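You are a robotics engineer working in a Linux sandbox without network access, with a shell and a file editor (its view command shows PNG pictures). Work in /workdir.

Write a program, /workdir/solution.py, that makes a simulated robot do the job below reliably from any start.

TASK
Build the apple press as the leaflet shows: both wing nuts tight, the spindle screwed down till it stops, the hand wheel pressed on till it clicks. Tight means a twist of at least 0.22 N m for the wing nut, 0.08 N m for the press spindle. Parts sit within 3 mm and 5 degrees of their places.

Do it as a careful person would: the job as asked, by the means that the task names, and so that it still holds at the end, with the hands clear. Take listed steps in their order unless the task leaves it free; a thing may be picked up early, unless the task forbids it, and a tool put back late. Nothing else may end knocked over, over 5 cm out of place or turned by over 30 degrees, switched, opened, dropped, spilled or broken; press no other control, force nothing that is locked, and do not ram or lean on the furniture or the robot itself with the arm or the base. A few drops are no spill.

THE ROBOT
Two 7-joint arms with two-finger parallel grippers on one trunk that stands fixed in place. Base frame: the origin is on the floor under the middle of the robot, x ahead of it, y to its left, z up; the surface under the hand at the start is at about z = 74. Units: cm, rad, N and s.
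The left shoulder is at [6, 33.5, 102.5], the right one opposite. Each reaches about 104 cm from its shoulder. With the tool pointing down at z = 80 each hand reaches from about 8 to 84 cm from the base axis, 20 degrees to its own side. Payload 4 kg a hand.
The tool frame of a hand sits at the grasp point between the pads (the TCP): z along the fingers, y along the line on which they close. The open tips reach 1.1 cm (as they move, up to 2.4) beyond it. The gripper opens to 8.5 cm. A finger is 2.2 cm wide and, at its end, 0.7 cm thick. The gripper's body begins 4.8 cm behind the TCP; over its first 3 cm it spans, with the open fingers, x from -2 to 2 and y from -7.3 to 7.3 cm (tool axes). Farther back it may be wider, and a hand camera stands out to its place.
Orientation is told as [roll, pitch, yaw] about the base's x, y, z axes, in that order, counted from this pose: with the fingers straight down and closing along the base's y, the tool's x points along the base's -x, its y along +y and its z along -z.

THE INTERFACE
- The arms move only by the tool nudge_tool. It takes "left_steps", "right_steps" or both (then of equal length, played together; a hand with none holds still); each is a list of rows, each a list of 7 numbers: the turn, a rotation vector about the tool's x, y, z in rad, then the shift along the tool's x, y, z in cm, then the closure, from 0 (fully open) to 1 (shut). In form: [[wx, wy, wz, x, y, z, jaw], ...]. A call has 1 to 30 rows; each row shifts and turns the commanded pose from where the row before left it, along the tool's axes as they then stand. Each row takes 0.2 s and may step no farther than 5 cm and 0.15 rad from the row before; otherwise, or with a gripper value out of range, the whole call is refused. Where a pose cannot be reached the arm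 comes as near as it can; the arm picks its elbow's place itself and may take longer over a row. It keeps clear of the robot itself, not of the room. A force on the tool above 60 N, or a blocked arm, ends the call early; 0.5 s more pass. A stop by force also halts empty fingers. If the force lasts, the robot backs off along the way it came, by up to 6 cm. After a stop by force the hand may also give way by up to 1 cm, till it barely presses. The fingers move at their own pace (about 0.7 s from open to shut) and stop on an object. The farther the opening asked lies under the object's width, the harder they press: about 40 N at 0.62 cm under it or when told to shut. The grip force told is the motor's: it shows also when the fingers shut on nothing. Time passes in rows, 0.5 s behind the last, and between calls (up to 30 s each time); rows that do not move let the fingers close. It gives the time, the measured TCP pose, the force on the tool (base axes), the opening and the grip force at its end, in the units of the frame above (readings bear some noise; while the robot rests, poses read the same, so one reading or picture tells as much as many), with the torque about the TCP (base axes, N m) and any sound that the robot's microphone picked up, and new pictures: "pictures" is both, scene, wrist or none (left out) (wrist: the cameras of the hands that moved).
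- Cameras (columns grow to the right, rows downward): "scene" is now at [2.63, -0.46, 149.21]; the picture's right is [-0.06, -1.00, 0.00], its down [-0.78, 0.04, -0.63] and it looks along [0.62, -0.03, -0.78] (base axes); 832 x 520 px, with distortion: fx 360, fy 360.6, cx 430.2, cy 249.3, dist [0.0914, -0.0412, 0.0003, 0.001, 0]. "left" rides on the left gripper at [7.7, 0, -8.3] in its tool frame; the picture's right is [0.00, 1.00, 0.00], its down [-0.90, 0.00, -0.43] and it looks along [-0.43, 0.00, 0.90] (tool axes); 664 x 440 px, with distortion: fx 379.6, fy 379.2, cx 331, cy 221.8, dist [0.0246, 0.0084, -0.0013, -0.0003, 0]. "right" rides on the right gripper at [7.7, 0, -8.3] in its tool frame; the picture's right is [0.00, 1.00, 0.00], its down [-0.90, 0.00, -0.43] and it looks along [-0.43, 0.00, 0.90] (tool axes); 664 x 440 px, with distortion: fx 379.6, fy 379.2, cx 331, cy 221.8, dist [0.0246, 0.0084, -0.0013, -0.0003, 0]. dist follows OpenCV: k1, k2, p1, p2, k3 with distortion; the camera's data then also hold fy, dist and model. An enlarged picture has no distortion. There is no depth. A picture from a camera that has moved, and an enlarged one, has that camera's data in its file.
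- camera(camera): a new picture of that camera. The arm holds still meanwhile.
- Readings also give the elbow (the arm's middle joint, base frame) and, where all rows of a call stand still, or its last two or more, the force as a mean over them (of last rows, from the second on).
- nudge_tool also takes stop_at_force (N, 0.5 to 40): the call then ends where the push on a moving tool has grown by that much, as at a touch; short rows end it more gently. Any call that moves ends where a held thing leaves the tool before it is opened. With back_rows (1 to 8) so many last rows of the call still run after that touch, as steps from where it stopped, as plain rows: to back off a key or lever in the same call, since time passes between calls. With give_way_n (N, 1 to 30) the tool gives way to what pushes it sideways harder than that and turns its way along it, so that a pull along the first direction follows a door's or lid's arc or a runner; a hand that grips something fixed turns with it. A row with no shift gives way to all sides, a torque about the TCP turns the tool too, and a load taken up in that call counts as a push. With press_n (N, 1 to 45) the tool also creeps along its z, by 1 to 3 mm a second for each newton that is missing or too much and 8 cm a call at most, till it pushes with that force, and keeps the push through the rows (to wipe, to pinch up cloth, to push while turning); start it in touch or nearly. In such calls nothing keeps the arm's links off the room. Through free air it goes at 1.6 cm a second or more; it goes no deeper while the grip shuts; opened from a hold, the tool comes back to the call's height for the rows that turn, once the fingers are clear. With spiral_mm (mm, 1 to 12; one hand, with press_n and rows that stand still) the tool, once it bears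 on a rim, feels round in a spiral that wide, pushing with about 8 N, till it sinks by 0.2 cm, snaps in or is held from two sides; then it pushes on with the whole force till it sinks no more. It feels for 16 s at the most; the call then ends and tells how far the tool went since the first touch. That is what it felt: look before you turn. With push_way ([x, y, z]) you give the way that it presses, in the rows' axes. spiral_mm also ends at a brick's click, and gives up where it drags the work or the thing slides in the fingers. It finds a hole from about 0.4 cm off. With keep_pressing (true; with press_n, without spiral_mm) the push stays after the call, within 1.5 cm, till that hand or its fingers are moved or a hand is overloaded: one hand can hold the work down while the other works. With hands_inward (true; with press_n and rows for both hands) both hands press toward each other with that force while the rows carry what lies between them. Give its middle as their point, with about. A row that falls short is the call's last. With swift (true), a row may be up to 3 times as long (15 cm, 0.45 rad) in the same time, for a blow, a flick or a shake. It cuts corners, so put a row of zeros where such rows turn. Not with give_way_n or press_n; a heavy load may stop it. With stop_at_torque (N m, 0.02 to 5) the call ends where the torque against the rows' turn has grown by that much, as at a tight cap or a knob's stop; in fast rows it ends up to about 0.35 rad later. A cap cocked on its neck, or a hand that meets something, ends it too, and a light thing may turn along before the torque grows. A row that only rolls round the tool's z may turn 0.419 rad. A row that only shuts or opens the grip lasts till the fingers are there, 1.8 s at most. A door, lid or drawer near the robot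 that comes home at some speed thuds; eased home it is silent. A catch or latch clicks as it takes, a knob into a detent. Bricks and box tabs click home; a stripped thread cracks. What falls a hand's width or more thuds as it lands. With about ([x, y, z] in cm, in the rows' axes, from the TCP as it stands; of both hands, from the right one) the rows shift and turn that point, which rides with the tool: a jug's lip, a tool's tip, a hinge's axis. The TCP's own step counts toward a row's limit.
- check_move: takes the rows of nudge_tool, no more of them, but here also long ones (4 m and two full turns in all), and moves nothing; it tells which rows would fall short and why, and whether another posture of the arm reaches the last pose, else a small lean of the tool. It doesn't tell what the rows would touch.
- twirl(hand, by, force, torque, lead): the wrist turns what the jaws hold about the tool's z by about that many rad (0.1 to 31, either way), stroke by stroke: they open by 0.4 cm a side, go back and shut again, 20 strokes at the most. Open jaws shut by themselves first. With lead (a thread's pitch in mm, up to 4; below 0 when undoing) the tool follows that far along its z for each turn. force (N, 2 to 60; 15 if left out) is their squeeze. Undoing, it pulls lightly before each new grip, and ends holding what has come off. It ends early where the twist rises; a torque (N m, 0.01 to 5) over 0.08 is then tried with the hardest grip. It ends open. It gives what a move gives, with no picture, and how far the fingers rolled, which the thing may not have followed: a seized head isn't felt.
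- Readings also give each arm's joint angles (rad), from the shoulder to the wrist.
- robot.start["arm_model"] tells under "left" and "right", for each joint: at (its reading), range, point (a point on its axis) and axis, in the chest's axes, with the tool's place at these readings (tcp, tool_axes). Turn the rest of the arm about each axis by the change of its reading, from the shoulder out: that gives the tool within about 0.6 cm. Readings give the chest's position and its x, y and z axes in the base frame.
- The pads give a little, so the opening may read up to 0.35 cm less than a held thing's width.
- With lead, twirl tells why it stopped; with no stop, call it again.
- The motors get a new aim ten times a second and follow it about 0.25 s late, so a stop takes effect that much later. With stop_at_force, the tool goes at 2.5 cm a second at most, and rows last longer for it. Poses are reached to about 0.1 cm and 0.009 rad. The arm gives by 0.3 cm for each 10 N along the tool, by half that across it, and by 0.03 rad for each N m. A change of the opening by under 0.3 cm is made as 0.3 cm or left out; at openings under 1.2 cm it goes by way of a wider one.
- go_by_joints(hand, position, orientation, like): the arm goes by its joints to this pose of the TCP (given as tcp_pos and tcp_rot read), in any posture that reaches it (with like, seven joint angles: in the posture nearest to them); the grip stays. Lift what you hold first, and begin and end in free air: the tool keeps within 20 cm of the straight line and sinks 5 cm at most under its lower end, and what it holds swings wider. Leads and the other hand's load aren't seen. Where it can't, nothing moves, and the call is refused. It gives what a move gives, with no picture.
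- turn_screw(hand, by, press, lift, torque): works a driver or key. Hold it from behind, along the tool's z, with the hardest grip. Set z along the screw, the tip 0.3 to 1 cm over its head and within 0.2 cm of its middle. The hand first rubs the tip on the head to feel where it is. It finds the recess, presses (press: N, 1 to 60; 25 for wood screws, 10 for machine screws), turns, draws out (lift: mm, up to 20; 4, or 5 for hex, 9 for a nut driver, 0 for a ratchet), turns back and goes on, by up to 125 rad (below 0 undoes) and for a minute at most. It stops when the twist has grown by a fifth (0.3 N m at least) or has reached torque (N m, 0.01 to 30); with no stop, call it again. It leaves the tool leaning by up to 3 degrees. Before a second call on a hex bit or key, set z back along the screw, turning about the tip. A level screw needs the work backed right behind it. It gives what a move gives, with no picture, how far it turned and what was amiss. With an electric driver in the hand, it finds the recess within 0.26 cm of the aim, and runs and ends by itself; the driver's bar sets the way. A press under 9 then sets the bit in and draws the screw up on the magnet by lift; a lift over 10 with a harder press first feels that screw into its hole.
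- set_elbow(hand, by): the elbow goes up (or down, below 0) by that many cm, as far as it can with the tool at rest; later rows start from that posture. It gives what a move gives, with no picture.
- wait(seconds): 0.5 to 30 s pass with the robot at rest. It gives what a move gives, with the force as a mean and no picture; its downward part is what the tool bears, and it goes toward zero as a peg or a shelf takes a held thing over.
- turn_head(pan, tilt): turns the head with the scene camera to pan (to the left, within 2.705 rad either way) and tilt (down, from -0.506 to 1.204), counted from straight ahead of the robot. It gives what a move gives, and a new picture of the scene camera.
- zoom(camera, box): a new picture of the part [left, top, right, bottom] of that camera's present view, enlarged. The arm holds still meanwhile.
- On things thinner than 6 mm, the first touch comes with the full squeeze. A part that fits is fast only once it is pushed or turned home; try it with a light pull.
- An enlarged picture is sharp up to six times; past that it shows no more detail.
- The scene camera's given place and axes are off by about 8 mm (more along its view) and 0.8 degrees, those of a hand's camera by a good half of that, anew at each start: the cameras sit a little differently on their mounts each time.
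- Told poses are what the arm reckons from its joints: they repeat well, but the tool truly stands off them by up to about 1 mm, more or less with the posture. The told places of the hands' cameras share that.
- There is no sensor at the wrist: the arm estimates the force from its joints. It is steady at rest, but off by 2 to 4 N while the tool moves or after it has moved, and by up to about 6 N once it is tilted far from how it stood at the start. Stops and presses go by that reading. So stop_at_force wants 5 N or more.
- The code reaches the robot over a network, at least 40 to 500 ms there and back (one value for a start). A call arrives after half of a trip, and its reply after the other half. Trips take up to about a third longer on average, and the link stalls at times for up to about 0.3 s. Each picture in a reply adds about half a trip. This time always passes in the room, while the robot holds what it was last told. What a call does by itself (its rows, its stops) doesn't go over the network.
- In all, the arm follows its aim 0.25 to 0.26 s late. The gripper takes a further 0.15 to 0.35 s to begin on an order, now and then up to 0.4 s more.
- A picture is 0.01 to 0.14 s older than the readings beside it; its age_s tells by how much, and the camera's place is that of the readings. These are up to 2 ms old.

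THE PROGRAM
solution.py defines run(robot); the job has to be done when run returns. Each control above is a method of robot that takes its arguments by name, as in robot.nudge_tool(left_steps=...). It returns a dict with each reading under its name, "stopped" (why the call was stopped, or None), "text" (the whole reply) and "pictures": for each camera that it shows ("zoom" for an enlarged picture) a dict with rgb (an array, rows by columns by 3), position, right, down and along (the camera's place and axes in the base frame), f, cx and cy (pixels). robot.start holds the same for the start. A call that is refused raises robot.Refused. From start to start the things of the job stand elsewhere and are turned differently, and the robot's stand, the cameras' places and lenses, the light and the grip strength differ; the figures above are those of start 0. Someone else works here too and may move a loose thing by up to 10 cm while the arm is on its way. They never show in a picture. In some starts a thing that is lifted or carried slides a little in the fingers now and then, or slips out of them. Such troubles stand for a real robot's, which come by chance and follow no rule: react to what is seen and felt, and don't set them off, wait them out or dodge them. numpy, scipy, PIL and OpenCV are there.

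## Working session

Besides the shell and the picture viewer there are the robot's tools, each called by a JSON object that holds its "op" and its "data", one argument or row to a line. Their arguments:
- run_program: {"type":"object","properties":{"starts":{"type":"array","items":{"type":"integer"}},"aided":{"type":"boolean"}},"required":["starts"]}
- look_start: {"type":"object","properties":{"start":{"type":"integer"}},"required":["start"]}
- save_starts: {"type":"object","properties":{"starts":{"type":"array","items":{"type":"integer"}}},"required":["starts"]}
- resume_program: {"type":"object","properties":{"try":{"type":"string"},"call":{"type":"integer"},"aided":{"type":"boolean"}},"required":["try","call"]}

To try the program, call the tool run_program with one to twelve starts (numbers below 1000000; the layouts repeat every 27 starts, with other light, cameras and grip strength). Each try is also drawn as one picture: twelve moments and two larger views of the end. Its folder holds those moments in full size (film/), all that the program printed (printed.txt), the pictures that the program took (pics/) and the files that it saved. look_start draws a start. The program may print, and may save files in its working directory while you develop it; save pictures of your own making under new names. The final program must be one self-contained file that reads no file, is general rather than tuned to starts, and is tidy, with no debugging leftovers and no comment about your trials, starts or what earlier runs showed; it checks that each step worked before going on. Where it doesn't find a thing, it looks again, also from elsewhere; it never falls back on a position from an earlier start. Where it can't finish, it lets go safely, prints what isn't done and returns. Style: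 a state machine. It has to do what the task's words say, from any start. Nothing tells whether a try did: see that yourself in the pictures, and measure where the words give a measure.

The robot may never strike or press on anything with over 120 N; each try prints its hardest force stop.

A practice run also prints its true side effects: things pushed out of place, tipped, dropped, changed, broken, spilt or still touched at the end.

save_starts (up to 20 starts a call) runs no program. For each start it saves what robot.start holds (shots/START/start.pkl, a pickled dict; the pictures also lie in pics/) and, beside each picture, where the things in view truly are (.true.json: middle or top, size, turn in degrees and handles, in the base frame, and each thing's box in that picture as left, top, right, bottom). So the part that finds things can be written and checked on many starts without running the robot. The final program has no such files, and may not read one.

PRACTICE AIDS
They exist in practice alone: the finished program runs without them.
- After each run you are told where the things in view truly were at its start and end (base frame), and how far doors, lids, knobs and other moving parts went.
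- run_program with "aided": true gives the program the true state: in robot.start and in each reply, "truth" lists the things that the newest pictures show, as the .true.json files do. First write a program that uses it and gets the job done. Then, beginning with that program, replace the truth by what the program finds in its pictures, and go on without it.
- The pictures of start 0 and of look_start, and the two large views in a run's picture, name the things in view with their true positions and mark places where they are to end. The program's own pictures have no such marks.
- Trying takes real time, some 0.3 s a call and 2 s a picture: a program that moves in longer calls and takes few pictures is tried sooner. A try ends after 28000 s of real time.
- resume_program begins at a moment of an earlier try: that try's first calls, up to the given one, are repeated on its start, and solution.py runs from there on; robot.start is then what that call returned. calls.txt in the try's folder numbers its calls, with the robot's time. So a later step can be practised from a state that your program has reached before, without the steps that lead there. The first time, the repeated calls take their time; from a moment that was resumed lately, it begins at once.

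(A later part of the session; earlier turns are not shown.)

```bash
cd /workdir && cat src/10_geometry.py src/20_shapes.py
```

```text
"""Builds the apple press of the leaflet with two arms and their hand cameras.

The parts are known by their shapes. They are found by matching their outlines in pictures,
taken with a grip that suits both the place they lie in and the place they go to, set in under
a force guard, and looked at again. Lengths are in cm, angles in rad, poses are 4 x 4 matrices.
"""
import itertools
from collections import namedtuple
from functools import lru_cache
from math import acos, atan2, ceil, cos, hypot, pi, radians, sin, sqrt

import cv2
import numpy as np
from scipy.spatial.transform import Rotation

TABLE = 74.0
X, Y, Z = np.eye(3)
DOWN = np.diag([-1.0, 1.0, -1.0, 1.0])


class Trouble(Exception):
    """A step did not go as it should."""


# ---------------------------------------------------------------------------------- poses

def frame(rotation=np.eye(3), position=(0.0, 0.0, 0.0)):
    pose = np.eye(4)
    pose[:3, :3], pose[:3, 3] = rotation, position
    return pose


def shift(vector):
    return frame(position=vector)


def turn(vector, about=(0.0, 0.0, 0.0)):
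    """The turn by a rotation vector about a point."""
    rotation = cv2.Rodrigues(np.asarray(vector, float))[0]
    return frame(rotation, about - rotation @ about)


def flat(x, y, z, yaw=0.0):
    return shift((x, y, z)) @ turn(Z * yaw)


def inverse(pose):
    return frame(pose[:3, :3].T, -pose[:3, :3].T @ pose[:3, 3])


def apply(pose, points):
    return np.asarray(points, float) @ pose[:3, :3].T + pose[:3, 3]


def unit(vector):
    vector = np.asarray(vector, float)
    return vector / (np.linalg.norm(vector, axis=-1, keepdims=True) + 1e-12)


def heading(angle):
    return np.array([cos(angle), sin(angle), 0.0])


def yaw_of(pose):
    return atan2(pose[1, 0], pose[0, 0])


def wrap(angle, period=2 * pi):
    return (angle + period / 2) % period - period / 2


def turn_between(a, b):
    """The rotation vector, in base axes, that takes the axes of a to those of b."""
    return Rotation.from_matrix(b[:3, :3] @ a[:3, :3].T).as_rotvec()


def distance(a, b):
    return float(np.linalg.norm(a[:3, 3] - b[:3, 3]))


def angle(a, b):
    return float(np.linalg.norm(turn_between(a, b)))


def displace(pose, twist):
    """The pose shifted by twist[:3] and turned by twist[3:] about its origin, in base axes."""
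    return shift(twist[:3]) @ turn(twist[3:], pose[:3, 3]) @ pose


def blend(a, b, share):
    return displace(a, share * np.r_[b[:3, 3] - a[:3, 3], turn_between(a, b)])


def line(a, b, step=3.0, swing=0.12):
    """Evenly spaced poses after a, up to and with b."""
    count = max(1, ceil(distance(a, b) / step), ceil(angle(a, b) / swing))
    return [blend(a, b, k / count) for k in range(1, count + 1)]


# --------------------------------------------------------------------------------- solids

class Solid(namedtuple('Solid', 'pose half bore')):
    """A box of these half sizes or, where bore is a radius, a tube about its z."""

    def moved(self, pose):
        return Solid(pose @ self.pose, self.half, self.bore)

    def local(self, points):
        return (points - self.pose[:3, 3]) @ self.pose[:3, :3]

    def distances(self, points):
        """Signed distances of points from the surface."""
        local = np.abs(self.local(points))
        if self.bore is None:
            out = local - self.half
        else:
            radius = np.hypot(local[..., 0], local[..., 1])
            across = radius - self.half[0]
            if self.bore:
                across = np.maximum(across, self.bore - radius)
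            out = np.stack([across, local[..., 2] - self.half[2]], -1)
        return np.linalg.norm(np.maximum(out, 0), axis=-1) + np.minimum(out.max(-1), 0)

    def hides(self, points, eye, skin=0.04):
        """Which of the points the solid hides from the eye."""
        start = self.local(points)
        way = self.local(eye) - start + 1e-9
        ends = np.stack([(sign * (self.half - skin) - start) / way for sign in (-1, 1)])
        enter, leave = np.maximum(ends.min(0).max(1), 0), np.minimum(ends.max(0).min(1), 1)
        if self.bore is None:
            return enter < leave
        square = (way[:, :2] ** 2).sum(1)
        middle = -(start[:, :2] * way[:, :2]).sum(1) / square
        miss = (start[:, :2] ** 2).sum(1) - middle ** 2 * square
        outer, inner = (np.sqrt(np.maximum(radius ** 2 - miss, 0) / square)
                        for radius in (self.half[0] - skin, self.bore + skin * (self.bore > 0)))
        enter, leave = np.maximum(enter, middle - outer), np.minimum(leave, middle + outer)
        return (enter < leave) & ((enter < middle - inner) | (leave > middle + inner))

    def surface(self, spacing):
        """Points spread over the surface."""
        def spread(low, high):
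            return np.linspace(low, high, ceil((high - low) / spacing) + 1)

        if self.bore is None:
            grid = np.stack(np.meshgrid(*[spread(-h, h) for h in self.half]), -1).reshape(-1, 3)
            return apply(self.pose, grid[(np.abs(grid) > self.half - 1e-6).any(1)])
        points = []
        for radius in spread(self.bore, self.half[0]):
            on_wall = radius == self.half[0] or 0 < radius == self.bore
            count = max(1, ceil(2 * pi * radius / spacing))
            for z in spread(-self.half[2], self.half[2]) if on_wall else (-self.half[2], self.half[2]):
                points += [radius * heading(2 * pi * k / count) + Z * z for k in range(count)]
        return apply(self.pose, points)


def box(xs, ys, zs):
    ends = np.array([xs, ys, zs], float)
    return Solid(shift(ends.mean(1)), np.abs(ends[:, 1] - ends[:, 0]) / 2, None)


def tube(radius, zs, bore=0.0, at=(0.0, 0.0)):
    return Solid(shift((*at, (zs[0] + zs[1]) / 2)), np.array([radius, radius, (zs[1] - zs[0]) / 2]), bore)


def bar(a, b, width, thickness):
    """A box round the stretch from a to b in the y-z plane, this wide along x."""
    a, b = np.array([0.0, *a]), np.array([0.0, *b])
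    along = unit(b - a)
    half = np.array([width, thickness, np.linalg.norm(b - a) + 0.7 * thickness]) / 2
    return Solid(frame(np.c_[X, np.cross(along, X), along], (a + b) / 2), half, None)


def both_sides(solids):
    """The solids with their twins half a turn round z."""
    return list(solids) + [solid.moved(turn(Z * pi)) for solid in solids]


def hidden(solids, points, eye):
    mask = np.zeros(len(points), bool)
    for solid in solids:
        mask |= solid.hides(points, eye)
    return mask


class Obstacles:
    """Solids to keep clear of, and the table under them."""

    def __init__(self, solids, floor=TABLE):
        self.solids, self.floor = list(solids), floor
        self.centres = np.reshape([solid.pose[:3, 3] for solid in self.solids], (-1, 3))
        self.reaches = np.reshape([np.abs(solid.pose[:3, :3]) @ solid.half for solid in self.solids], (-1, 3))

    def room(self, points, radii, enough=2.0):
        """The least room that balls are left, counted up to enough; below 0 they run into something."""
        radii = np.broadcast_to(radii, len(points))
        low, high = (points - radii[:, None]).min(0), (points + radii[:, None]).max(0)
        least = min(enough, low[2] - self.floor)
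        bounds = (np.maximum(low - self.centres, self.centres - high) - self.reaches).max(1)
        for k in np.argsort(bounds):
            if bounds[k] >= least or least < 0:
                break
            least = min(least, (self.solids[k].distances(points) - radii).min())
        return float(least)


# ------------------------------------------------------------------------------- outlines

def stroke(a, b, spacing=0.25):
    """An edge as rows of a point and the way the edge runs there."""
    a, b = np.array(a, float), np.array(b, float)
    count = max(2, round(np.linalg.norm(b - a) / spacing))
    shares = (np.arange(count)[:, None] + 0.5) / count
    return np.c_[a + (b - a) * shares, np.tile(unit(b - a), (count, 1))]


def chain(corners, spacing=0.25):
    return np.vstack([stroke(a, b, spacing) for a, b in zip(corners, corners[1:])])


def oblong(xs, ys, z, spacing=0.25):
    return chain([(xs[i], ys[j], z) for i, j in ((0, 0), (1, 0), (1, 1), (0, 1), (0, 0))], spacing)


def ring(radius, z, at=(0.0, 0.0), spacing=0.25, gap=0.0):
    """A level circle, left open by the angle gap to either side of +x."""
    count = max(20, round(2 * pi * radius / spacing))
    angles = gap + (2 * pi - 2 * gap) * (np.arange(count) + 0.5) / count
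    c, s = np.cos(angles), np.sin(angles)
    return np.c_[at[0] + radius * c, at[1] + radius * s, np.full(count, z), -s, c, 0 * c]


def moved(edges, pose):
    return np.c_[apply(pose, edges[:, :3]), edges[:, 3:] @ pose[:3, :3].T]


def around(edges, count):
    """The edges repeated count times round z."""
    return np.vstack([moved(edges, turn(Z * 2 * pi * k / count)) for k in range(count)])


Barrel = namedtuple('Barrel', 'radius zs at', defaults=[(0.0, 0.0)])


def flanks(barrel, eye):
    """The two lines along which a round wall turns away from the eye."""
    towards = eye[:2] - barrel.at
    spread = acos(min(1.0, barrel.radius / (hypot(*towards) + 1e-9)))
    feet = [(*barrel.at, 0) + barrel.radius * heading(atan2(towards[1], towards[0]) + side * spread)
            for side in (-1, 1)]
    return np.vstack([stroke(foot + Z * barrel.zs[0], foot + Z * barrel.zs[1], 0.15) for foot in feet])


# ------------------------------------------------------------------------------ the shapes

class Shape:
    """Solids that take up room, and the edges, round walls and coloured spots that show."""

    def __init__(self, solids, edges=(), barrels=(), marks=()):
        self.solids, self.barrels = list(solids), list(barrels)
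        self.edges = np.vstack([np.zeros((0, 6)), *edges])
        self.marks = [(tint, weight, np.asarray(points)[:, :3]) for tint, weight, points in marks]
        self.skin = np.vstack([np.zeros((0, 3))] + [solid.surface(0.8) for solid in solids])

    def placed(self, pose):
        return [solid.moved(pose) for solid in self.solids]

    def outline(self, eye):
        return np.vstack([self.edges] + [flanks(barrel, eye) for barrel in self.barrels])


def patch(xs, ys, z, spacing):
    return np.array([(x, y, z) for x in np.arange(xs[0], xs[1] + 0.01, spacing)
                     for y in np.arange(ys[0], ys[1] + 0.01, spacing)])


DECK, SHOULDER, STUD_TOP = 5.6, 18.35, 21.75
POSTS = ((0.0, -10.1), (0.0, 10.1))
PINS = ((-8.35, -1.75), (-8.35, 1.75), (6.0, -6.0), (6.0, 6.0))
SEAT = (-11.68, 0.0, 1.2)
SLOT_RADIUS, SLOT_FLOOR, GRATE = 5.23, 0.4, 2.0
STAVE_LENGTH, STAVE_FOOT = 9.0, 0.6
POCKETS = [(x, y) for x in (-2.5, 2.5) for y in (-8, -4, 0, 4, 8)]
BEAM_THICKNESS, PLATE_TOP = 2.0, 8.7
PILOT, NECK, COLLAR, PEG = 2.2, 6.4, 7.82, 9.02
KNURL, BOSS = 1.47, 0.75

BASE = Shape(
    [box((-8.8, 8.3), (-11.6, 11.6), (0, DECK - 0.17)), box((-9.2, 8.7), (-12, 12), (0, 0.7)),
     box((-15.1, -8.8), (-3.5, 3.5), (0, SEAT[2])), tube(2.74, (0, 1.65), 2.41, SEAT[:2]),
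     *[tube(0.8, (DECK, SHOULDER), at=at) for at in POSTS], *[tube(1.1, (DECK, DECK + 0.5), at=at) for at in POSTS],
     *[tube(0.4, (SHOULDER, STUD_TOP), at=at) for at in POSTS], *[tube(0.36, (DECK, 6.8), at=at) for at in PINS]],
    [oblong((-8.8, 8.3), (-11.6, 11.6), DECK - 0.2), *[ring(0.8, SHOULDER, at) for at in POSTS],
     ring(2.74, 1.65, SEAT[:2]), ring(2.41, 1.65, SEAT[:2])],
    [*[Barrel(0.8, (6.2, 18.2), at) for at in POSTS], *[Barrel(0.39, (18.6, 21.5), at) for at in POSTS]],
    [('wood', 1.0, patch((-8, 7.5), (-11, 11), DECK, 2.2)), ('red', 0.5, patch((-14.5, -9.5), (-3, 3), 1, 1.5)),
     ('wood', -0.5, oblong((-10, 9.5), (-12.8, 12.8), DECK, 2))])

RACK = Shape(
    [box((-4.5, 4.5), (-10.4, 10.4), (0, 2.2))], [oblong((-4.48, 4.48), (-10.4, 10.4), 2.2)], [],
    [('wood', 1.0, oblong((-4, 4), (-10, 10), 2.2, 1)), ('wood', -1.0, oblong((-5.3, 5.3), (-11.2, 11.2), 2.2, 1))])

STAND = Shape(
    [tube(2.8, (0, 3.0))], [ring(2.8, 3.0), ring(0.67, 3.0)], [],
    [('wood', 1.0, ring(1.8, 3.0)), ('wood', -0.5, ring(0.2, 3.0)), ('wood', -0.5, ring(3.8, 3.0))])

CARD = turn(Y * radians(32))
LEAFLET = Shape(
    [box((0, 0.6), (-21.2, 21.2), (0.3, 31.1)).moved(shift(X * x) @ turn(Z * yaw) @ CARD)
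     for x, yaw in ((0, 0), (33, pi))],
    [moved(chain([(0, -21.2, 12), (0, -21.2, 0.2), (0, 21.2, 0.2), (0, 21.2, 12)], 0.5), CARD)], [],
    [('pale', 1.0, apply(CARD, [(0, y, z) for y in range(-20, 21, 2) for z in (1.2, 2.4, 9.4)])),
     ('pale', -1.0, patch((-1.5, -1.5), (-20, 20), 0, 2)),
     ('pale', -0.3, apply(CARD, [(0, y, z) for y in (-22.5, 22.5) for z in (1.2, 2.4, 4.7)]))])

CUP = Shape(
    [tube(2.4, (1.8, 3.6), 2.2), tube(2.25, (0, 1.8))], [ring(2.4, 3.6), ring(2.25, 3.6)], [],
    [('pale', 0.5, np.vstack([ring(1.6, 2.5), ring(2.3, 3.6)])), ('pale', -0.5, ring(3.2, 3.6)),
     ('wood', -1.0, ring(1.6, 3.6)), ('red', -1.0, ring(2.3, 3.6))])

PAN_SECTOR = np.vstack([*[stroke((r, -w, GRATE), (r, w, GRATE), 0.3) for r, w in ((6.08, 1.8), (4.58, 1.2))],
                        stroke((5.88, -1.1, GRATE), (5.88, 1.1, GRATE), 0.4)])
PAN = Shape(
    [tube(8.0, (0, 2.6), 7.65), tube(8.0, (0, 0.5)), tube(6.2, (0, GRATE)), box((7.9, 10.8), (-1.3, 1.3), (0, 2.0))],
    [ring(8.01, 2.6, spacing=0.35, gap=0.2), ring(7.66, 2.6, spacing=0.35, gap=0.2), around(PAN_SECTOR, 10),
     *[stroke((8.3, y, 2.0), (10.7, y, 2.0), 0.15) for y in (-1.3, 1.3)]], [],
    [('pale', 1.0, np.vstack([ring(3.0, GRATE, spacing=1), ring(7.4, 2.6, spacing=2)])),
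     ('pale', 0.5, patch((8.6, 10.4), (-0.8, 0.8), 1.5, 0.8)), ('pale', -1.0, ring(8.8, 2.6, spacing=1, gap=0.3))])

STAVE = Shape(
    [box((-0.45, 0.45), (-1.3, 1.3), (0.2, 8.8)), box((-0.3, 0.3), (-1.15, 1.15), (0, STAVE_LENGTH))],
    [*[oblong((-0.3, 0.3), (-1.15, 1.15), z, 0.1) for z in (0, STAVE_LENGTH)],
     *[oblong((-0.45, 0.45), (-1.3, 1.3), z, 0.1) for z in (0.2, 8.8)],
     *[stroke((x, y, 0.3), (x, y, 8.7), 0.2) for x in (-0.45, 0.45) for y in (-1.3, 1.3)]], [],
    [('wood', 0.5, patch((-0.2, 0.2), (-1, 1), STAVE_LENGTH, 0.4))])

HOOP = Shape(
    [tube(6.25, (0, 1.8), 5.9), tube(6.25, (1.4, 1.8), 4.65)], [ring(6.25, 1.8), ring(4.65, 1.8)], [],
    [('red', 1.0, ring(5.45, 1.8, spacing=1)), ('red', -0.5, ring(3.5, 1.8, spacing=1)),
     ('red', -0.5, ring(7.2, 1.8, spacing=1))])

PLATE = Shape(
    [tube(4.45, (0, 1.2)), tube(1.39, (1.2, 8.5)), tube(1.0, (8.5, PLATE_TOP))],
    [ring(4.4, 1.0), ring(1.0, PLATE_TOP, spacing=0.12)], [Barrel(1.39, (2.4, 8.2))],
    [('wood', 1.0, ring(3.4, 1.2, spacing=1)), ('wood', -1.0, ring(5.3, 1.2, spacing=1))])

BEAM = Shape(
    [box((-1.7, 1.7), (-11.8, 11.8), (0, BEAM_THICKNESS))],
    [oblong((-1.7, 1.7), (-11.8, 11.8), BEAM_THICKNESS), ring(0.65, BEAM_THICKNESS),
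     *[ring(0.465, BEAM_THICKNESS, at) for at in POSTS]], [],
    [('red', 1.0, patch((-1.1, 1.1), (-11, 11), BEAM_THICKNESS, 2.2)),
     ('red', -1.0, oblong((-2.8, 2.8), (-12.8, 12.8), BEAM_THICKNESS, 1.5))])

WING = ((0.75, 0.25), (1.15, 0.42), (1.97, 1.35), (2.0, 1.95), (1.58, 2.22), (1.07, 2.03), (0.7, 1.1))
NUT = Shape(
    [tube(BOSS, (0, 1.1), 0.42),
     *both_sides([box((1.1, 1.95), (-0.18, 0.18), (1.3, 2.05)), box((0.7, 1.3), (-0.18, 0.18), (0.55, 1.3))])],
    [around(np.vstack([chain([(x, y, z) for x, z in WING], 0.1) for y in (-0.18, 0.18)]), 2),
     ring(BOSS, 0, spacing=0.12), ring(BOSS, 1.1, spacing=0.12)], [],
    [('brass', 1.0, [(side * x, 0, z) for side in (-1, 1) for x, z in ((0.3, 0.55), (1.15, 1.0), (1.5, 1.5), (1.5, 1.85))]),
     ('brass', -1.0, [(side * x, 0, z) for side in (-1, 1) for x, z in ((0.2, 1.9), (1.8, 0.2), (2.6, 1.6), (0.4, -0.6))])])

SPINDLE = Shape(
    [tube(0.59, (0, NECK)), tube(KNURL - 0.05, (NECK, COLLAR)), tube(0.5, (COLLAR, PEG))],
    [ring(KNURL - 0.04, NECK, spacing=0.15), ring(KNURL - 0.04, COLLAR, spacing=0.15), ring(0.38, PEG), ring(0.5, 0)],
    [Barrel(0.59, (0.2, NECK)), Barrel(KNURL, (NECK, COLLAR)), Barrel(0.51, (COLLAR, PEG - 0.3))],
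    [('pale', 1.0, [(0, 0, z) for z in np.arange(0.5, PEG, 0.5)] + [(x, 0, 7.1) for x in (-0.9, -0.5, 0.5, 0.9)] * 2),
     ('pale', -1.0, [(x, 0, z) for x in (-1.3, 1.3) for z in (0.5, 2, 3.5, 5, 8.7)] + [(0, 0, -0.7), (0, 0, PEG + 0.7)])])

WHEEL = Shape(
    [tube(2.85, (0, 1.4), 2.15), tube(1.1, (0, 1.4), 0.52)],
    [ring(2.85, 0.9), ring(2.2, 1.3), ring(1.1, 1.4), ring(0.52, 1.4)], [],
    [('red', 1.0, np.vstack([ring(2.5, 1.4), ring(0.85, 1.4)])), ('red', -1.0, ring(3.7, 1.4))])
```

```bash
cd /workdir && cat src/30_vision.py src/40_arm.py
```

```text
# --------------------------------------------------------------------------------- vision

LEVEL = np.array([[1.0, 0, 0, 0, 0, 0], [0, 1, 0, 0, 0, 0], [0, 0, 0, 0, 0, 1]])


def sample(image, pixels):
    """The image's values at pixels, an array of rows and columns of (u, v)."""
    return cv2.remap(image, np.ascontiguousarray(pixels, np.float32), None, cv2.INTER_LINEAR,
                     borderMode=cv2.BORDER_REPLICATE)


def soften(image, sigma):
    return cv2.GaussianBlur(image, (0, 0), sigma)


def grain(image, known=None):
    """How edges run in an image: cos and sin of twice the normal's angle, near 0 off edges."""
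    du, dv = (cv2.Sobel(image, cv2.CV_32F, *order, scale=1 / 8) for order in ((1, 0), (0, 1)))
    uu, vv, uv = (du * du).sum(2), (dv * dv).sum(2), (du * dv).sum(2)
    power = uu + vv
    noise = 5 * np.median(power if known is None else power[known]) + 1.0
    return (np.dstack([uu - vv, 2 * uv]) / (power + noise)[..., None]).astype(np.float32)


def doubled(normals):
    return np.stack([normals[:, 0] ** 2 - normals[:, 1] ** 2, 2 * normals[:, 0] * normals[:, 1]], -1)


def tints(image, ground):
    """Maps, from 0 to 1, of how much each pixel looks like each material, beside the table's colour."""
    red, green, blue = np.moveaxis(np.log((image + 6) / (ground + 6)), -1, 0)

    def ramp(value, low, high):
        return np.clip((value - low) / (high - low), 0, 1).astype(np.float32)

    return {'light': ramp(green, -2.0, 2.0),
            'red': ramp(red - green, 0.15, 0.45) * ramp(blue - green, 0.05, 0.3),
            'pale': ramp(blue - red, 0.15, 0.5),
            'wood': ramp(green - red, 0.08, 0.22) * ramp(green, 0.2, 0.5) * ramp(blue - green, 0.45, 0.25),
            'brass': ramp(green - blue + 1.3 * (green - red), 0.15, 0.42)}


class View:
    """A picture, with the pose of its camera and the solids of the hand that are in its way."""

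    def __init__(self, picture, correction, blinds=(), ground=None):
        axes = np.array([picture[key] for key in ('right', 'down', 'along')], float).T
        self.pose = frame(Rotation.from_matrix(axes).as_matrix(), picture['position']) @ correction
        self.eye = self.pose[:3, 3]
        self.focal = np.array([picture['f'], picture.get('fy', picture['f'])], float)
        self.centre = np.array([picture['cx'], picture['cy']], float)
        self.lens = picture.get('dist', (0, 0, 0, 0, 0))
        self.image = soften(picture['rgb'].astype(np.float32), 0.8)
        self.size = np.array(self.image.shape[1::-1])
        self.blinds = list(blinds)
        self.ground = np.median(self.image[::4, ::4], (0, 1)) if ground is None else ground
        self.grain = grain(self.image)

    def project(self, points):
        local = (points - self.eye) @ self.pose[:3, :3]
        depth = np.maximum(local[..., 2], 1e-3)
        u, v = np.clip(local[..., 0] / depth, -3, 3), np.clip(local[..., 1] / depth, -3, 3)
        k1, k2, p1, p2, _ = self.lens
        r2 = u * u + v * v
        bulge = 1 + r2 * (k1 + k2 * r2)
        return self.centre + self.focal * np.stack([u * bulge + 2 * p1 * u * v + p2 * (r2 + 2 * u * u),
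                                                    v * bulge + 2 * p2 * u * v + p1 * (r2 + 2 * v * v)], -1)

    def scale(self, point):
        """Pixels to a cm at a point."""
        return self.focal[0] / max(np.linalg.norm(point - self.eye), 1.0)

    def shows(self, points, solids=()):
        pixels = self.project(points)
        mask = ((pixels > 4) & (pixels < self.size - 5)).all(1)
        mask[mask] = ~hidden([*self.blinds, *solids], points[mask], self.eye)
        return mask

    def outline(self, shape, pose, others):
        """The points of a shape's edges that are in sight, and the edges' normals in the picture."""
        edges = moved(shape.outline(apply(inverse(pose), self.eye)), pose)
        length_seen = np.linalg.norm(np.cross(edges[:, 3:], unit(edges[:, :3] - self.eye)), axis=1)
        edges = edges[np.diff(np.floor(np.cumsum(length_seen ** 1.5)), prepend=0) > 0]
        edges = edges[self.shows(edges[:, :3], [*shape.placed(pose), *others])]
        along = unit(self.project(edges[:, :3] + 0.01 * edges[:, 3:]) - self.project(edges[:, :3]))
        return edges[:, :3], np.c_[-along[:, 1], along[:, 0]]

    def nearest_edges(self, pixels, normals, span):
        """How far along their normals the pixels lie from edges, and how clear these are."""
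        steps = np.arange(-ceil(span) - 1, ceil(span) + 1.1, 0.5)
        across = pixels[:, None] + steps[:, None] * normals[:, None]
        along = np.c_[normals[:, 1], -normals[:, 0]][:, None]
        profile = sum(sample(self.image, across + k * along) for k in (-2, -1, 0, 1, 2)) / 5
        slope = np.linalg.norm(profile[:, 2:] - profile[:, :-2], axis=2)
        before, here, after, steps = slope[:, :-2], slope[:, 1:-1], slope[:, 2:], steps[2:-2]
        lined_up = (sample(self.grain, across[:, 2:-2]) * doubled(normals)[:, None]).sum(2)
        clear = ((here >= after) & (here > before)) * np.clip(2 * lined_up - 0.4, 0, 1)
        best = np.arange(len(pixels)), (clear * here ** 0.3 * np.exp(-(steps / span) ** 2)).argmax(1)
        bend = np.minimum(before[best] - 2 * here[best] + after[best], -1e-6)
        return steps[best[1]] + np.clip(0.25 * (before[best] - after[best]) / bend, -0.5, 0.5), clear[best]


def motions(points, pose, freedoms):
    """How the points move with each freedom, a twist about the pose's origin."""
    return freedoms[:, None, :3] + np.cross(freedoms[:, None, 3:], points - pose[:3, 3])


def scan(sightings, pose, freedoms, counts, blur, others=(), reach=1.0):
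    """The amounts of the freedoms that match best, of a grid with counts steps to either side."""
    grid = np.array(list(itertools.product(*[np.arange(-count, count + 1) / max(count, 1) for count in counts]))) * reach
    scores = -0.01 * (grid ** 2).sum(1)

    def spread(view, points):
        return view.project(points + np.tensordot(grid, motions(points, pose, freedoms), 1))

    for view, shape in sightings:
        points, normals = view.outline(shape, pose, others)
        if len(points) < 5:
            continue
        every = ceil(len(points) / 250)
        sigma = max(0.6, blur * view.scale(points.mean(0)))
        field = soften(view.grain, sigma) * sqrt(1 + sigma * sigma / 2)
        scores += (sample(field, spread(view, points[::every])) * doubled(normals[::every])).sum(2).mean(1)
        for tint, weight, marks in shape.marks:
            marks = apply(pose, marks)
            marks = marks[view.shows(marks, [*shape.placed(pose), *others])]
            if len(marks):
                scores += weight * sample(tints(view.image, view.ground)[tint], spread(view, marks)).mean(1)
    return grid[scores.argmax()]


Match = namedtuple('Match', 'pose support count')


def fit(sightings, pose, freedoms, spans, others=(), start=0.0):
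    """Draws a pose onto the edges found within spans of it; a freedom's length is its spread."""
    amounts, agree = np.zeros(len(freedoms)) + start, np.zeros(0)
    for span in spans:
        guess = displace(pose, amounts @ freedoms)
        slopes, misses, weights = [], [], []
        for view, shape in sightings:
            points, normals = view.outline(shape, guess, others)
            if len(points) < 5:
                continue
            pixels, scale = view.project(points), view.scale(points.mean(0))
            offsets, clear = view.nearest_edges(pixels, normals, max(1.5, span * scale))
            spread = max(0.5, 0.35 * span * scale)
            nudged = view.project(points + 0.01 * motions(points, guess, freedoms))
            slopes.append(((nudged - pixels) * normals).sum(2).T / (0.01 * spread))
            misses.append(offsets / spread)
            weights.append(clear)
        if not slopes:
            return Match(pose, 0.0, 0)
        slopes, misses, weights = np.vstack(slopes), np.concatenate(misses), np.concatenate(weights)
        step = np.zeros(len(freedoms))
        for _ in range(6):
            trust = 0.3 * weights / (1 + (misses - slopes @ step) ** 2)
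            step = np.linalg.solve(slopes.T * trust @ slopes + np.eye(len(step)),
                                   slopes.T * trust @ misses - amounts)
        amounts += step
        agree = weights * (np.abs(misses - slopes @ step) < 2)
    return Match(displace(pose, amounts @ freedoms), float(agree.mean()), len(agree))


def locate(sightings, pose, freedoms, others=()):
    """The best match within some three spreads of a pose."""
    travel = 3 * np.linalg.norm(motions(apply(pose, sightings[0][1].skin), pose, freedoms), axis=2).max(1)
    step = 0.1
    while np.prod(2 * np.floor(travel / step) + 1) > 6000:
        step *= 1.15
    start = scan(sightings, pose, freedoms, np.floor(travel / step), 0.5 * step, others, reach=3.0)
    return fit(sightings, pose, freedoms, (1.2 * step, 0.12, 0.08, 0.05, 0.04), others, start)


class Chart:
    """Pictures laid out as maps of a stretch of the table, level by level, to search in."""

    def __init__(self, views, low, high, cell):
        self.views, self.low, self.cell = views, np.array(low, float), cell
        xs, ys = (np.arange(low[k], high[k] + cell, cell) for k in (0, 1))
        self.grid = np.stack(np.meshgrid(xs, ys), -1)
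        self.levels = {}

    def level(self, z):
        if z not in self.levels:
            points = np.dstack([self.grid, np.full(self.grid.shape[:2], z)])
            maps, total = {}, np.full(self.grid.shape[:2], 0.05, np.float32)
            for view in self.views:
                coarse = points[::4, ::4]
                shown = view.shows(coarse.reshape(-1, 3)).reshape(coarse.shape[:2]).astype(np.uint8)
                shown = cv2.resize(cv2.erode(shown, None), total.shape[::-1]) > 0
                if shown.sum() < 100:
                    continue
                sigma = max(0.3, 0.35 * self.cell * view.scale(points[shown].mean(0)))
                image = sample(soften(view.image, sigma), view.project(points))
                weight = (shown * unit(view.eye - points)[..., 2] ** 4).astype(np.float32)
                cosine, sine = cv2.split(soften(grain(image, shown), 0.7))
                for name, values in {'cos': cosine, 'sin': sine, **tints(image, view.ground)}.items():
                    maps[name] = maps.get(name, 0) + weight * values
                total += weight
            self.levels[z] = {name: values / total for name, values in maps.items()}
        return self.levels[z]

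    def terms(self, shape, pose):
        """The maps, cells and weights whose sum tells how well the shape fits at a place."""
        eye = np.array([0.0, 0.0, 500.0])
        edges = moved(shape.outline(apply(inverse(pose), eye)), pose)
        edges = edges[(np.abs(edges[:, 5]) < 0.5) & ~hidden(shape.placed(pose), edges[:, :3], eye)]
        edges = edges[::ceil(len(edges) / 160)]
        weights = -doubled(unit(edges[:, 3:5])) / len(edges)
        terms = [('cos', edges[:, :3], weights[:, 0]), ('sin', edges[:, :3], weights[:, 1])]
        return terms + [(tint, apply(pose, marks), np.full(len(marks), weight / len(marks)))
                        for tint, weight, marks in shape.marks]

    def search(self, shape, rest, yaws, count):
        """The best few poses of a shape that rests in this way, turned by one of the yaws."""
        rows, columns = self.grid.shape[:2]
        best, best_yaw = np.full((rows, columns), -9.0, np.float32), np.zeros((rows, columns))
        for yaw in yaws:
            score = np.zeros((rows, columns), np.float32)
            for name, points, weights in self.terms(shape, turn(Z * yaw) @ rest):
                cells = np.rint(points[:, :2] / self.cell).astype(int)
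                for (u, v), z, weight in zip(cells.tolist(), points[:, 2].tolist(), weights.tolist()):
                    values = self.level(round(z * 2) / 2).get(name)
                    if values is not None and abs(u) < columns and abs(v) < rows:
                        score[max(-v, 0):rows - max(v, 0), max(-u, 0):columns - max(u, 0)] += \
                            weight * values[max(v, 0):rows + min(v, 0), max(u, 0):columns + min(u, 0)]
            best_yaw[score > best] = yaw
            best = np.maximum(best, score)
        found = []
        for _ in range(count):
            v, u = np.unravel_index(best.argmax(), best.shape)
            found.append((float(best[v, u]), flat(*self.grid[v, u], 0, best_yaw[v, u]) @ rest))
            cv2.circle(best, (int(u), int(v)), round(1.5 / self.cell), -9.0, -1)
        return found


# ------------------------------------------------------------------------- hands and arms

FULL_GAP = 8.5
PAD = 1.1
CAMERA = frame(np.array([[0, 1, 0], [-0.9027, 0, -0.4302], [-0.4302, 0, 0.9027]]).T, (7.7, 0, -8.3))
PICTURE = np.array([664, 440])


def tip(gap):
    """How far the finger tips reach beyond the TCP at an opening."""
    return sqrt(5.75 ** 2 - (3.7 - (FULL_GAP - gap) / 2) ** 2) - 3.3


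@lru_cache(maxsize=None)
def hand_solids(gap):
    """The fingers, their links and the body of a gripper, in the tool's frame."""
    side, end = gap / 2, tip(gap)
    inner, outer = (side + 0.75, end - 4.55), (side + 2.6, end - 5.2)
    elbow = (5.6 + 0.085 * gap, -6.8 - 0.26 * gap)
    fingers = [box((-PAD, PAD), (side, side + 0.74), (end - 3.75, end)),
               box((-0.75, 0.75), (side + 0.7, side + 1.44), (end - 4.3, end - 0.7))]
    links = [bar((1.27, -8.2), inner, 3.9, 1.2), bar(inner, outer, 2.0, 1.2), bar(outer, elbow, 2.7, 1.3)]
    body = [box((-1.9, 1.9), (-2.4, 2.4), (-7.0, -5.0)), box((-1.9, 1.9), (-4.3, 4.3), (-10.2, -7.0)),
            box((-5.4, -3.0), (-1.5, 1.5), (-12.5, -8.4))]
    return both_sides(fingers), both_sides(links) + body


@lru_cache(maxsize=None)
def hand_balls(gap):
    """Balls that cover a hand and its wrist, each grown by the room it should be given."""
    fingers, links = hand_solids(gap)
    wrist = np.array([*[(0, 0, -z, 4.5) for z in (12.5, 14.0)], *[(0, 0, -z, 5.2) for z in (16.5, 19, 22, 25, 28)],
                      (0, 0, -31, 7.5), (8.2, 0, -10, 2.7), (5.5, 0, -11, 2.7), *[(6, y, -17, 3.2) for y in (-3, 0, 3)]])
    return [(np.vstack([solid.surface(0.56) for solid in fingers]), 0.0),
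            (np.vstack([solid.surface(1.0) for solid in links]), 0.2), (wrist[:, :3], wrist[:, 3])]


def finger_strips(inner, outer, root, end):
    """The pale strips on the sides of the fingers, which the hand's own camera sees."""
    edges, pale, dark = [], [], []
    for side in (-1, 1):
        def lengthwise(y, x=PAD):
            return stroke((x, side * y, root + 0.1), (x, side * y, end - 0.6), 0.1)

        edges += [lengthwise(inner), lengthwise(outer)]
        edges += [stroke((PAD, side * (inner + 0.08), z), (PAD, side * (outer - 0.08), z), 0.04) for z in (root, end)]
        pale += [lengthwise(inner + 0.1), lengthwise(outer - 0.1)]
        dark += [lengthwise(inner - 0.08)]
    return Shape([], edges, marks=[('light', 3.0, np.vstack(pale)), ('light', -3.0, np.vstack(dark))])


STRIPS = {FULL_GAP: finger_strips(4.47, 4.99, -2.52, 0.93),
          FULL_GAP / 2: finger_strips(2.335, 2.855, -1.38, 2.07),
          0.0: finger_strips(0.06, 0.575, -1.20, 2.25)}


def calibrate_camera(sightings, tool):
    """The correction of a hand camera's pose that puts the fingers where its pictures show them."""
    camera = sightings[0][0].pose
    in_camera = inverse(camera) @ tool
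    sightings = [(view, Shape([], [moved(shape.edges, in_camera)],
                              marks=[(tint, weight, apply(in_camera, points)) for tint, weight, points in shape.marks]))
                 for view, shape in sightings]
    axes = camera[:3, :3].T
    shifts, turns = np.c_[axes, 0 * axes], np.c_[0 * axes, axes]
    pose = camera
    for freedoms, counts, blur in ((shifts * [[1.5], [1.5], [2.4]], (15, 10, 10), 0.06),
                                   (np.r_[shifts * [[0.12], [0.24], [0.3]], turns[2:] * 0.03], (4, 4, 4, 4), 0.02)):
        pose = displace(pose, scan(sightings, pose, freedoms, counts, blur) @ freedoms)
    match = fit(sightings, pose, np.r_[shifts * 0.4, turns * 0.01], (0.1, 0.07, 0.05, 0.04, 0.03, 0.03))
    return inverse(match.pose) @ camera, match.support


def zyz(matrices, flip):
    """Angles about z, y and z that make up rotations; flip picks the other of the two answers."""
    first = np.arctan2(flip * matrices[:, 1, 2], flip * matrices[:, 0, 2])
    last = np.arctan2(flip * matrices[:, 2, 1], -flip * matrices[:, 2, 0])
    return first, flip * np.arccos(np.clip(matrices[:, 2, 2], -1, 1)), last


class Limb:
    """The geometry of an arm: a ball joint at the shoulder, an elbow and a ball joint at the wrist."""
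    UPPER, FORE, HAND = 42.08, 31.43, 30.95
    LONGEST = 72.4
    SWIVELS = np.array([0.0, -0.4, 0.4, 0.8])

    def __init__(self, side, start):
        joints = np.array(start['arm_model'][side]['point'])
        self.sign = 1 if side == 'left' else -1
        self.shoulder = apply(frame(np.array(start['chest axes']).T, start['chest position']),
                              (*joints[0, :2], joints[1, 2]))

    def wrist(self, pose):
        return pose[..., :3, 3] - self.HAND * pose[..., :3, 2]

    def postures(self, poses):
        """The easiest joint angles for each pose, and their strain, which is endless out of reach."""
        count = len(self.SWIVELS)
        poses = np.repeat(np.reshape(poses, (-1, 4, 4)), count, 0)
        swivel = np.tile(self.SWIVELS, len(poses) // count)[:, None]
        wrist = self.wrist(poses)
        length = np.linalg.norm(wrist - self.shoulder, axis=1)
        span, out = np.clip(length, 15, 73.4)[:, None], unit(wrist - self.shoulder)
        up = unit(Z - out * out[:, 2:])
        bulge = up * np.cos(swivel) - self.sign * np.cross(out, up) * np.sin(swivel)
        near = (self.UPPER ** 2 + span ** 2 - self.FORE ** 2) / (2 * span)
        upper = unit(out * near + bulge * np.sqrt(self.UPPER ** 2 - near ** 2))
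        fore, hinge = unit(out * span - upper * self.UPPER), np.cross(bulge, out)
        shoulder, elbow = (np.stack([np.cross(hinge, bone), hinge, bone], -1) for bone in (upper, fore))
        q1, q2, q3 = zyz(shoulder, np.where(shoulder[:, 2, 0] < 0, 1, -1))
        q4 = np.arccos(np.clip((upper * fore).sum(1), -1, 1))
        hand = elbow.transpose(0, 2, 1) @ poses[:, :3, :3] * [-1, -1, 1]
        q5, q6, q7 = zyz(hand, np.where(hand[:, 0, 2] > -0.25, 1, -1))
        joints = np.c_[-q1 * self.sign, q2, q3 * self.sign, q4, q5 * self.sign, q6, q7 * self.sign]

        def over(value, easy, hard):
            return np.where(value > hard, np.inf, (np.maximum(value - easy, 0) / (hard - easy)) ** 2)

        strain = (1.5 * over(length, 66, self.LONGEST) + over(-length, -40, -28) + over(-wrist[:, 0], -32, -24)
                  + over(np.abs(q5), 1.3, 2.4) + over(np.abs(q6), 1.7, 1.97) + 2 * over(np.abs(q7), 1.6, 2.8)
                  + 0.5 * over(-np.abs(q6), -0.5, 0) + 0.3 * (swivel[:, 0] - 0.1) ** 2).reshape(-1, count)
        best = np.arange(len(strain)), strain.argmin(1)
        return joints.reshape(-1, count, 7)[best], strain[best]

    def strain(self, poses):
        return self.postures(poses)[1]

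    def room(self, pose, gap, obstacles, enough=2.0):
        """The room round the hand and round the forearm, wherever the elbow is likely to be."""
        for points, radii in hand_balls(round(min(max(gap, 0), FULL_GAP), 1)):
            enough = obstacles.room(apply(pose, points), radii, enough)
        wrist = self.wrist(pose)
        return obstacles.room(wrist + np.outer((6, 12, 18), unit(self.shoulder + 15 * Z - wrist)), (7, 8, 9), enough)

    def polar(self, pose):
        """A pose as the wrist's bearing, range and height, and the hand's lean and roll from there."""
        offset = self.wrist(pose) - self.shoulder
        bearing = atan2(offset[1], offset[0])
        hand = turn(-Z * bearing) @ pose
        lean = unit(np.cross(-Z, hand[:3, 2])) * acos(np.clip(-hand[2, 2], -1, 1))
        return np.array([bearing, hypot(*offset[:2]), offset[2], *lean[:2], yaw_of(turn(-lean) @ hand)])

    def from_polar(self, values):
        bearing, extent, height, *lean, roll = values
        hand = turn(Z * bearing) @ turn((*lean, 0)) @ turn(Z * (roll + pi)) @ DOWN
        return shift(self.shoulder + extent * heading(bearing) + height * Z + self.HAND * hand[:3, 2]) @ hand

    def raised(self, pose, height):
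        """The pose lifted, and drawn in as far as the arm's length asks."""
        values = self.polar(pose)
        values[2] += height
        values[1] = min(values[1], sqrt(max((self.LONGEST - 1) ** 2 - values[2] ** 2, 900)))
        return self.from_polar(values)

    def arc(self, a, b):
        """Poses after a, up to b, on a way that keeps the joints within their ranges."""
        start, end = self.polar(a), self.polar(b)
        poses = [self.from_polar(values) for values in np.linspace(start, end, 9)]
        count = ceil(8 * max(max(distance(*pair) / 4.0, angle(*pair) / 0.13) for pair in zip(poses, poses[1:])))
        return [self.from_polar(values) for values in np.linspace(start, end, max(count, 1) + 1)[1:]]
```

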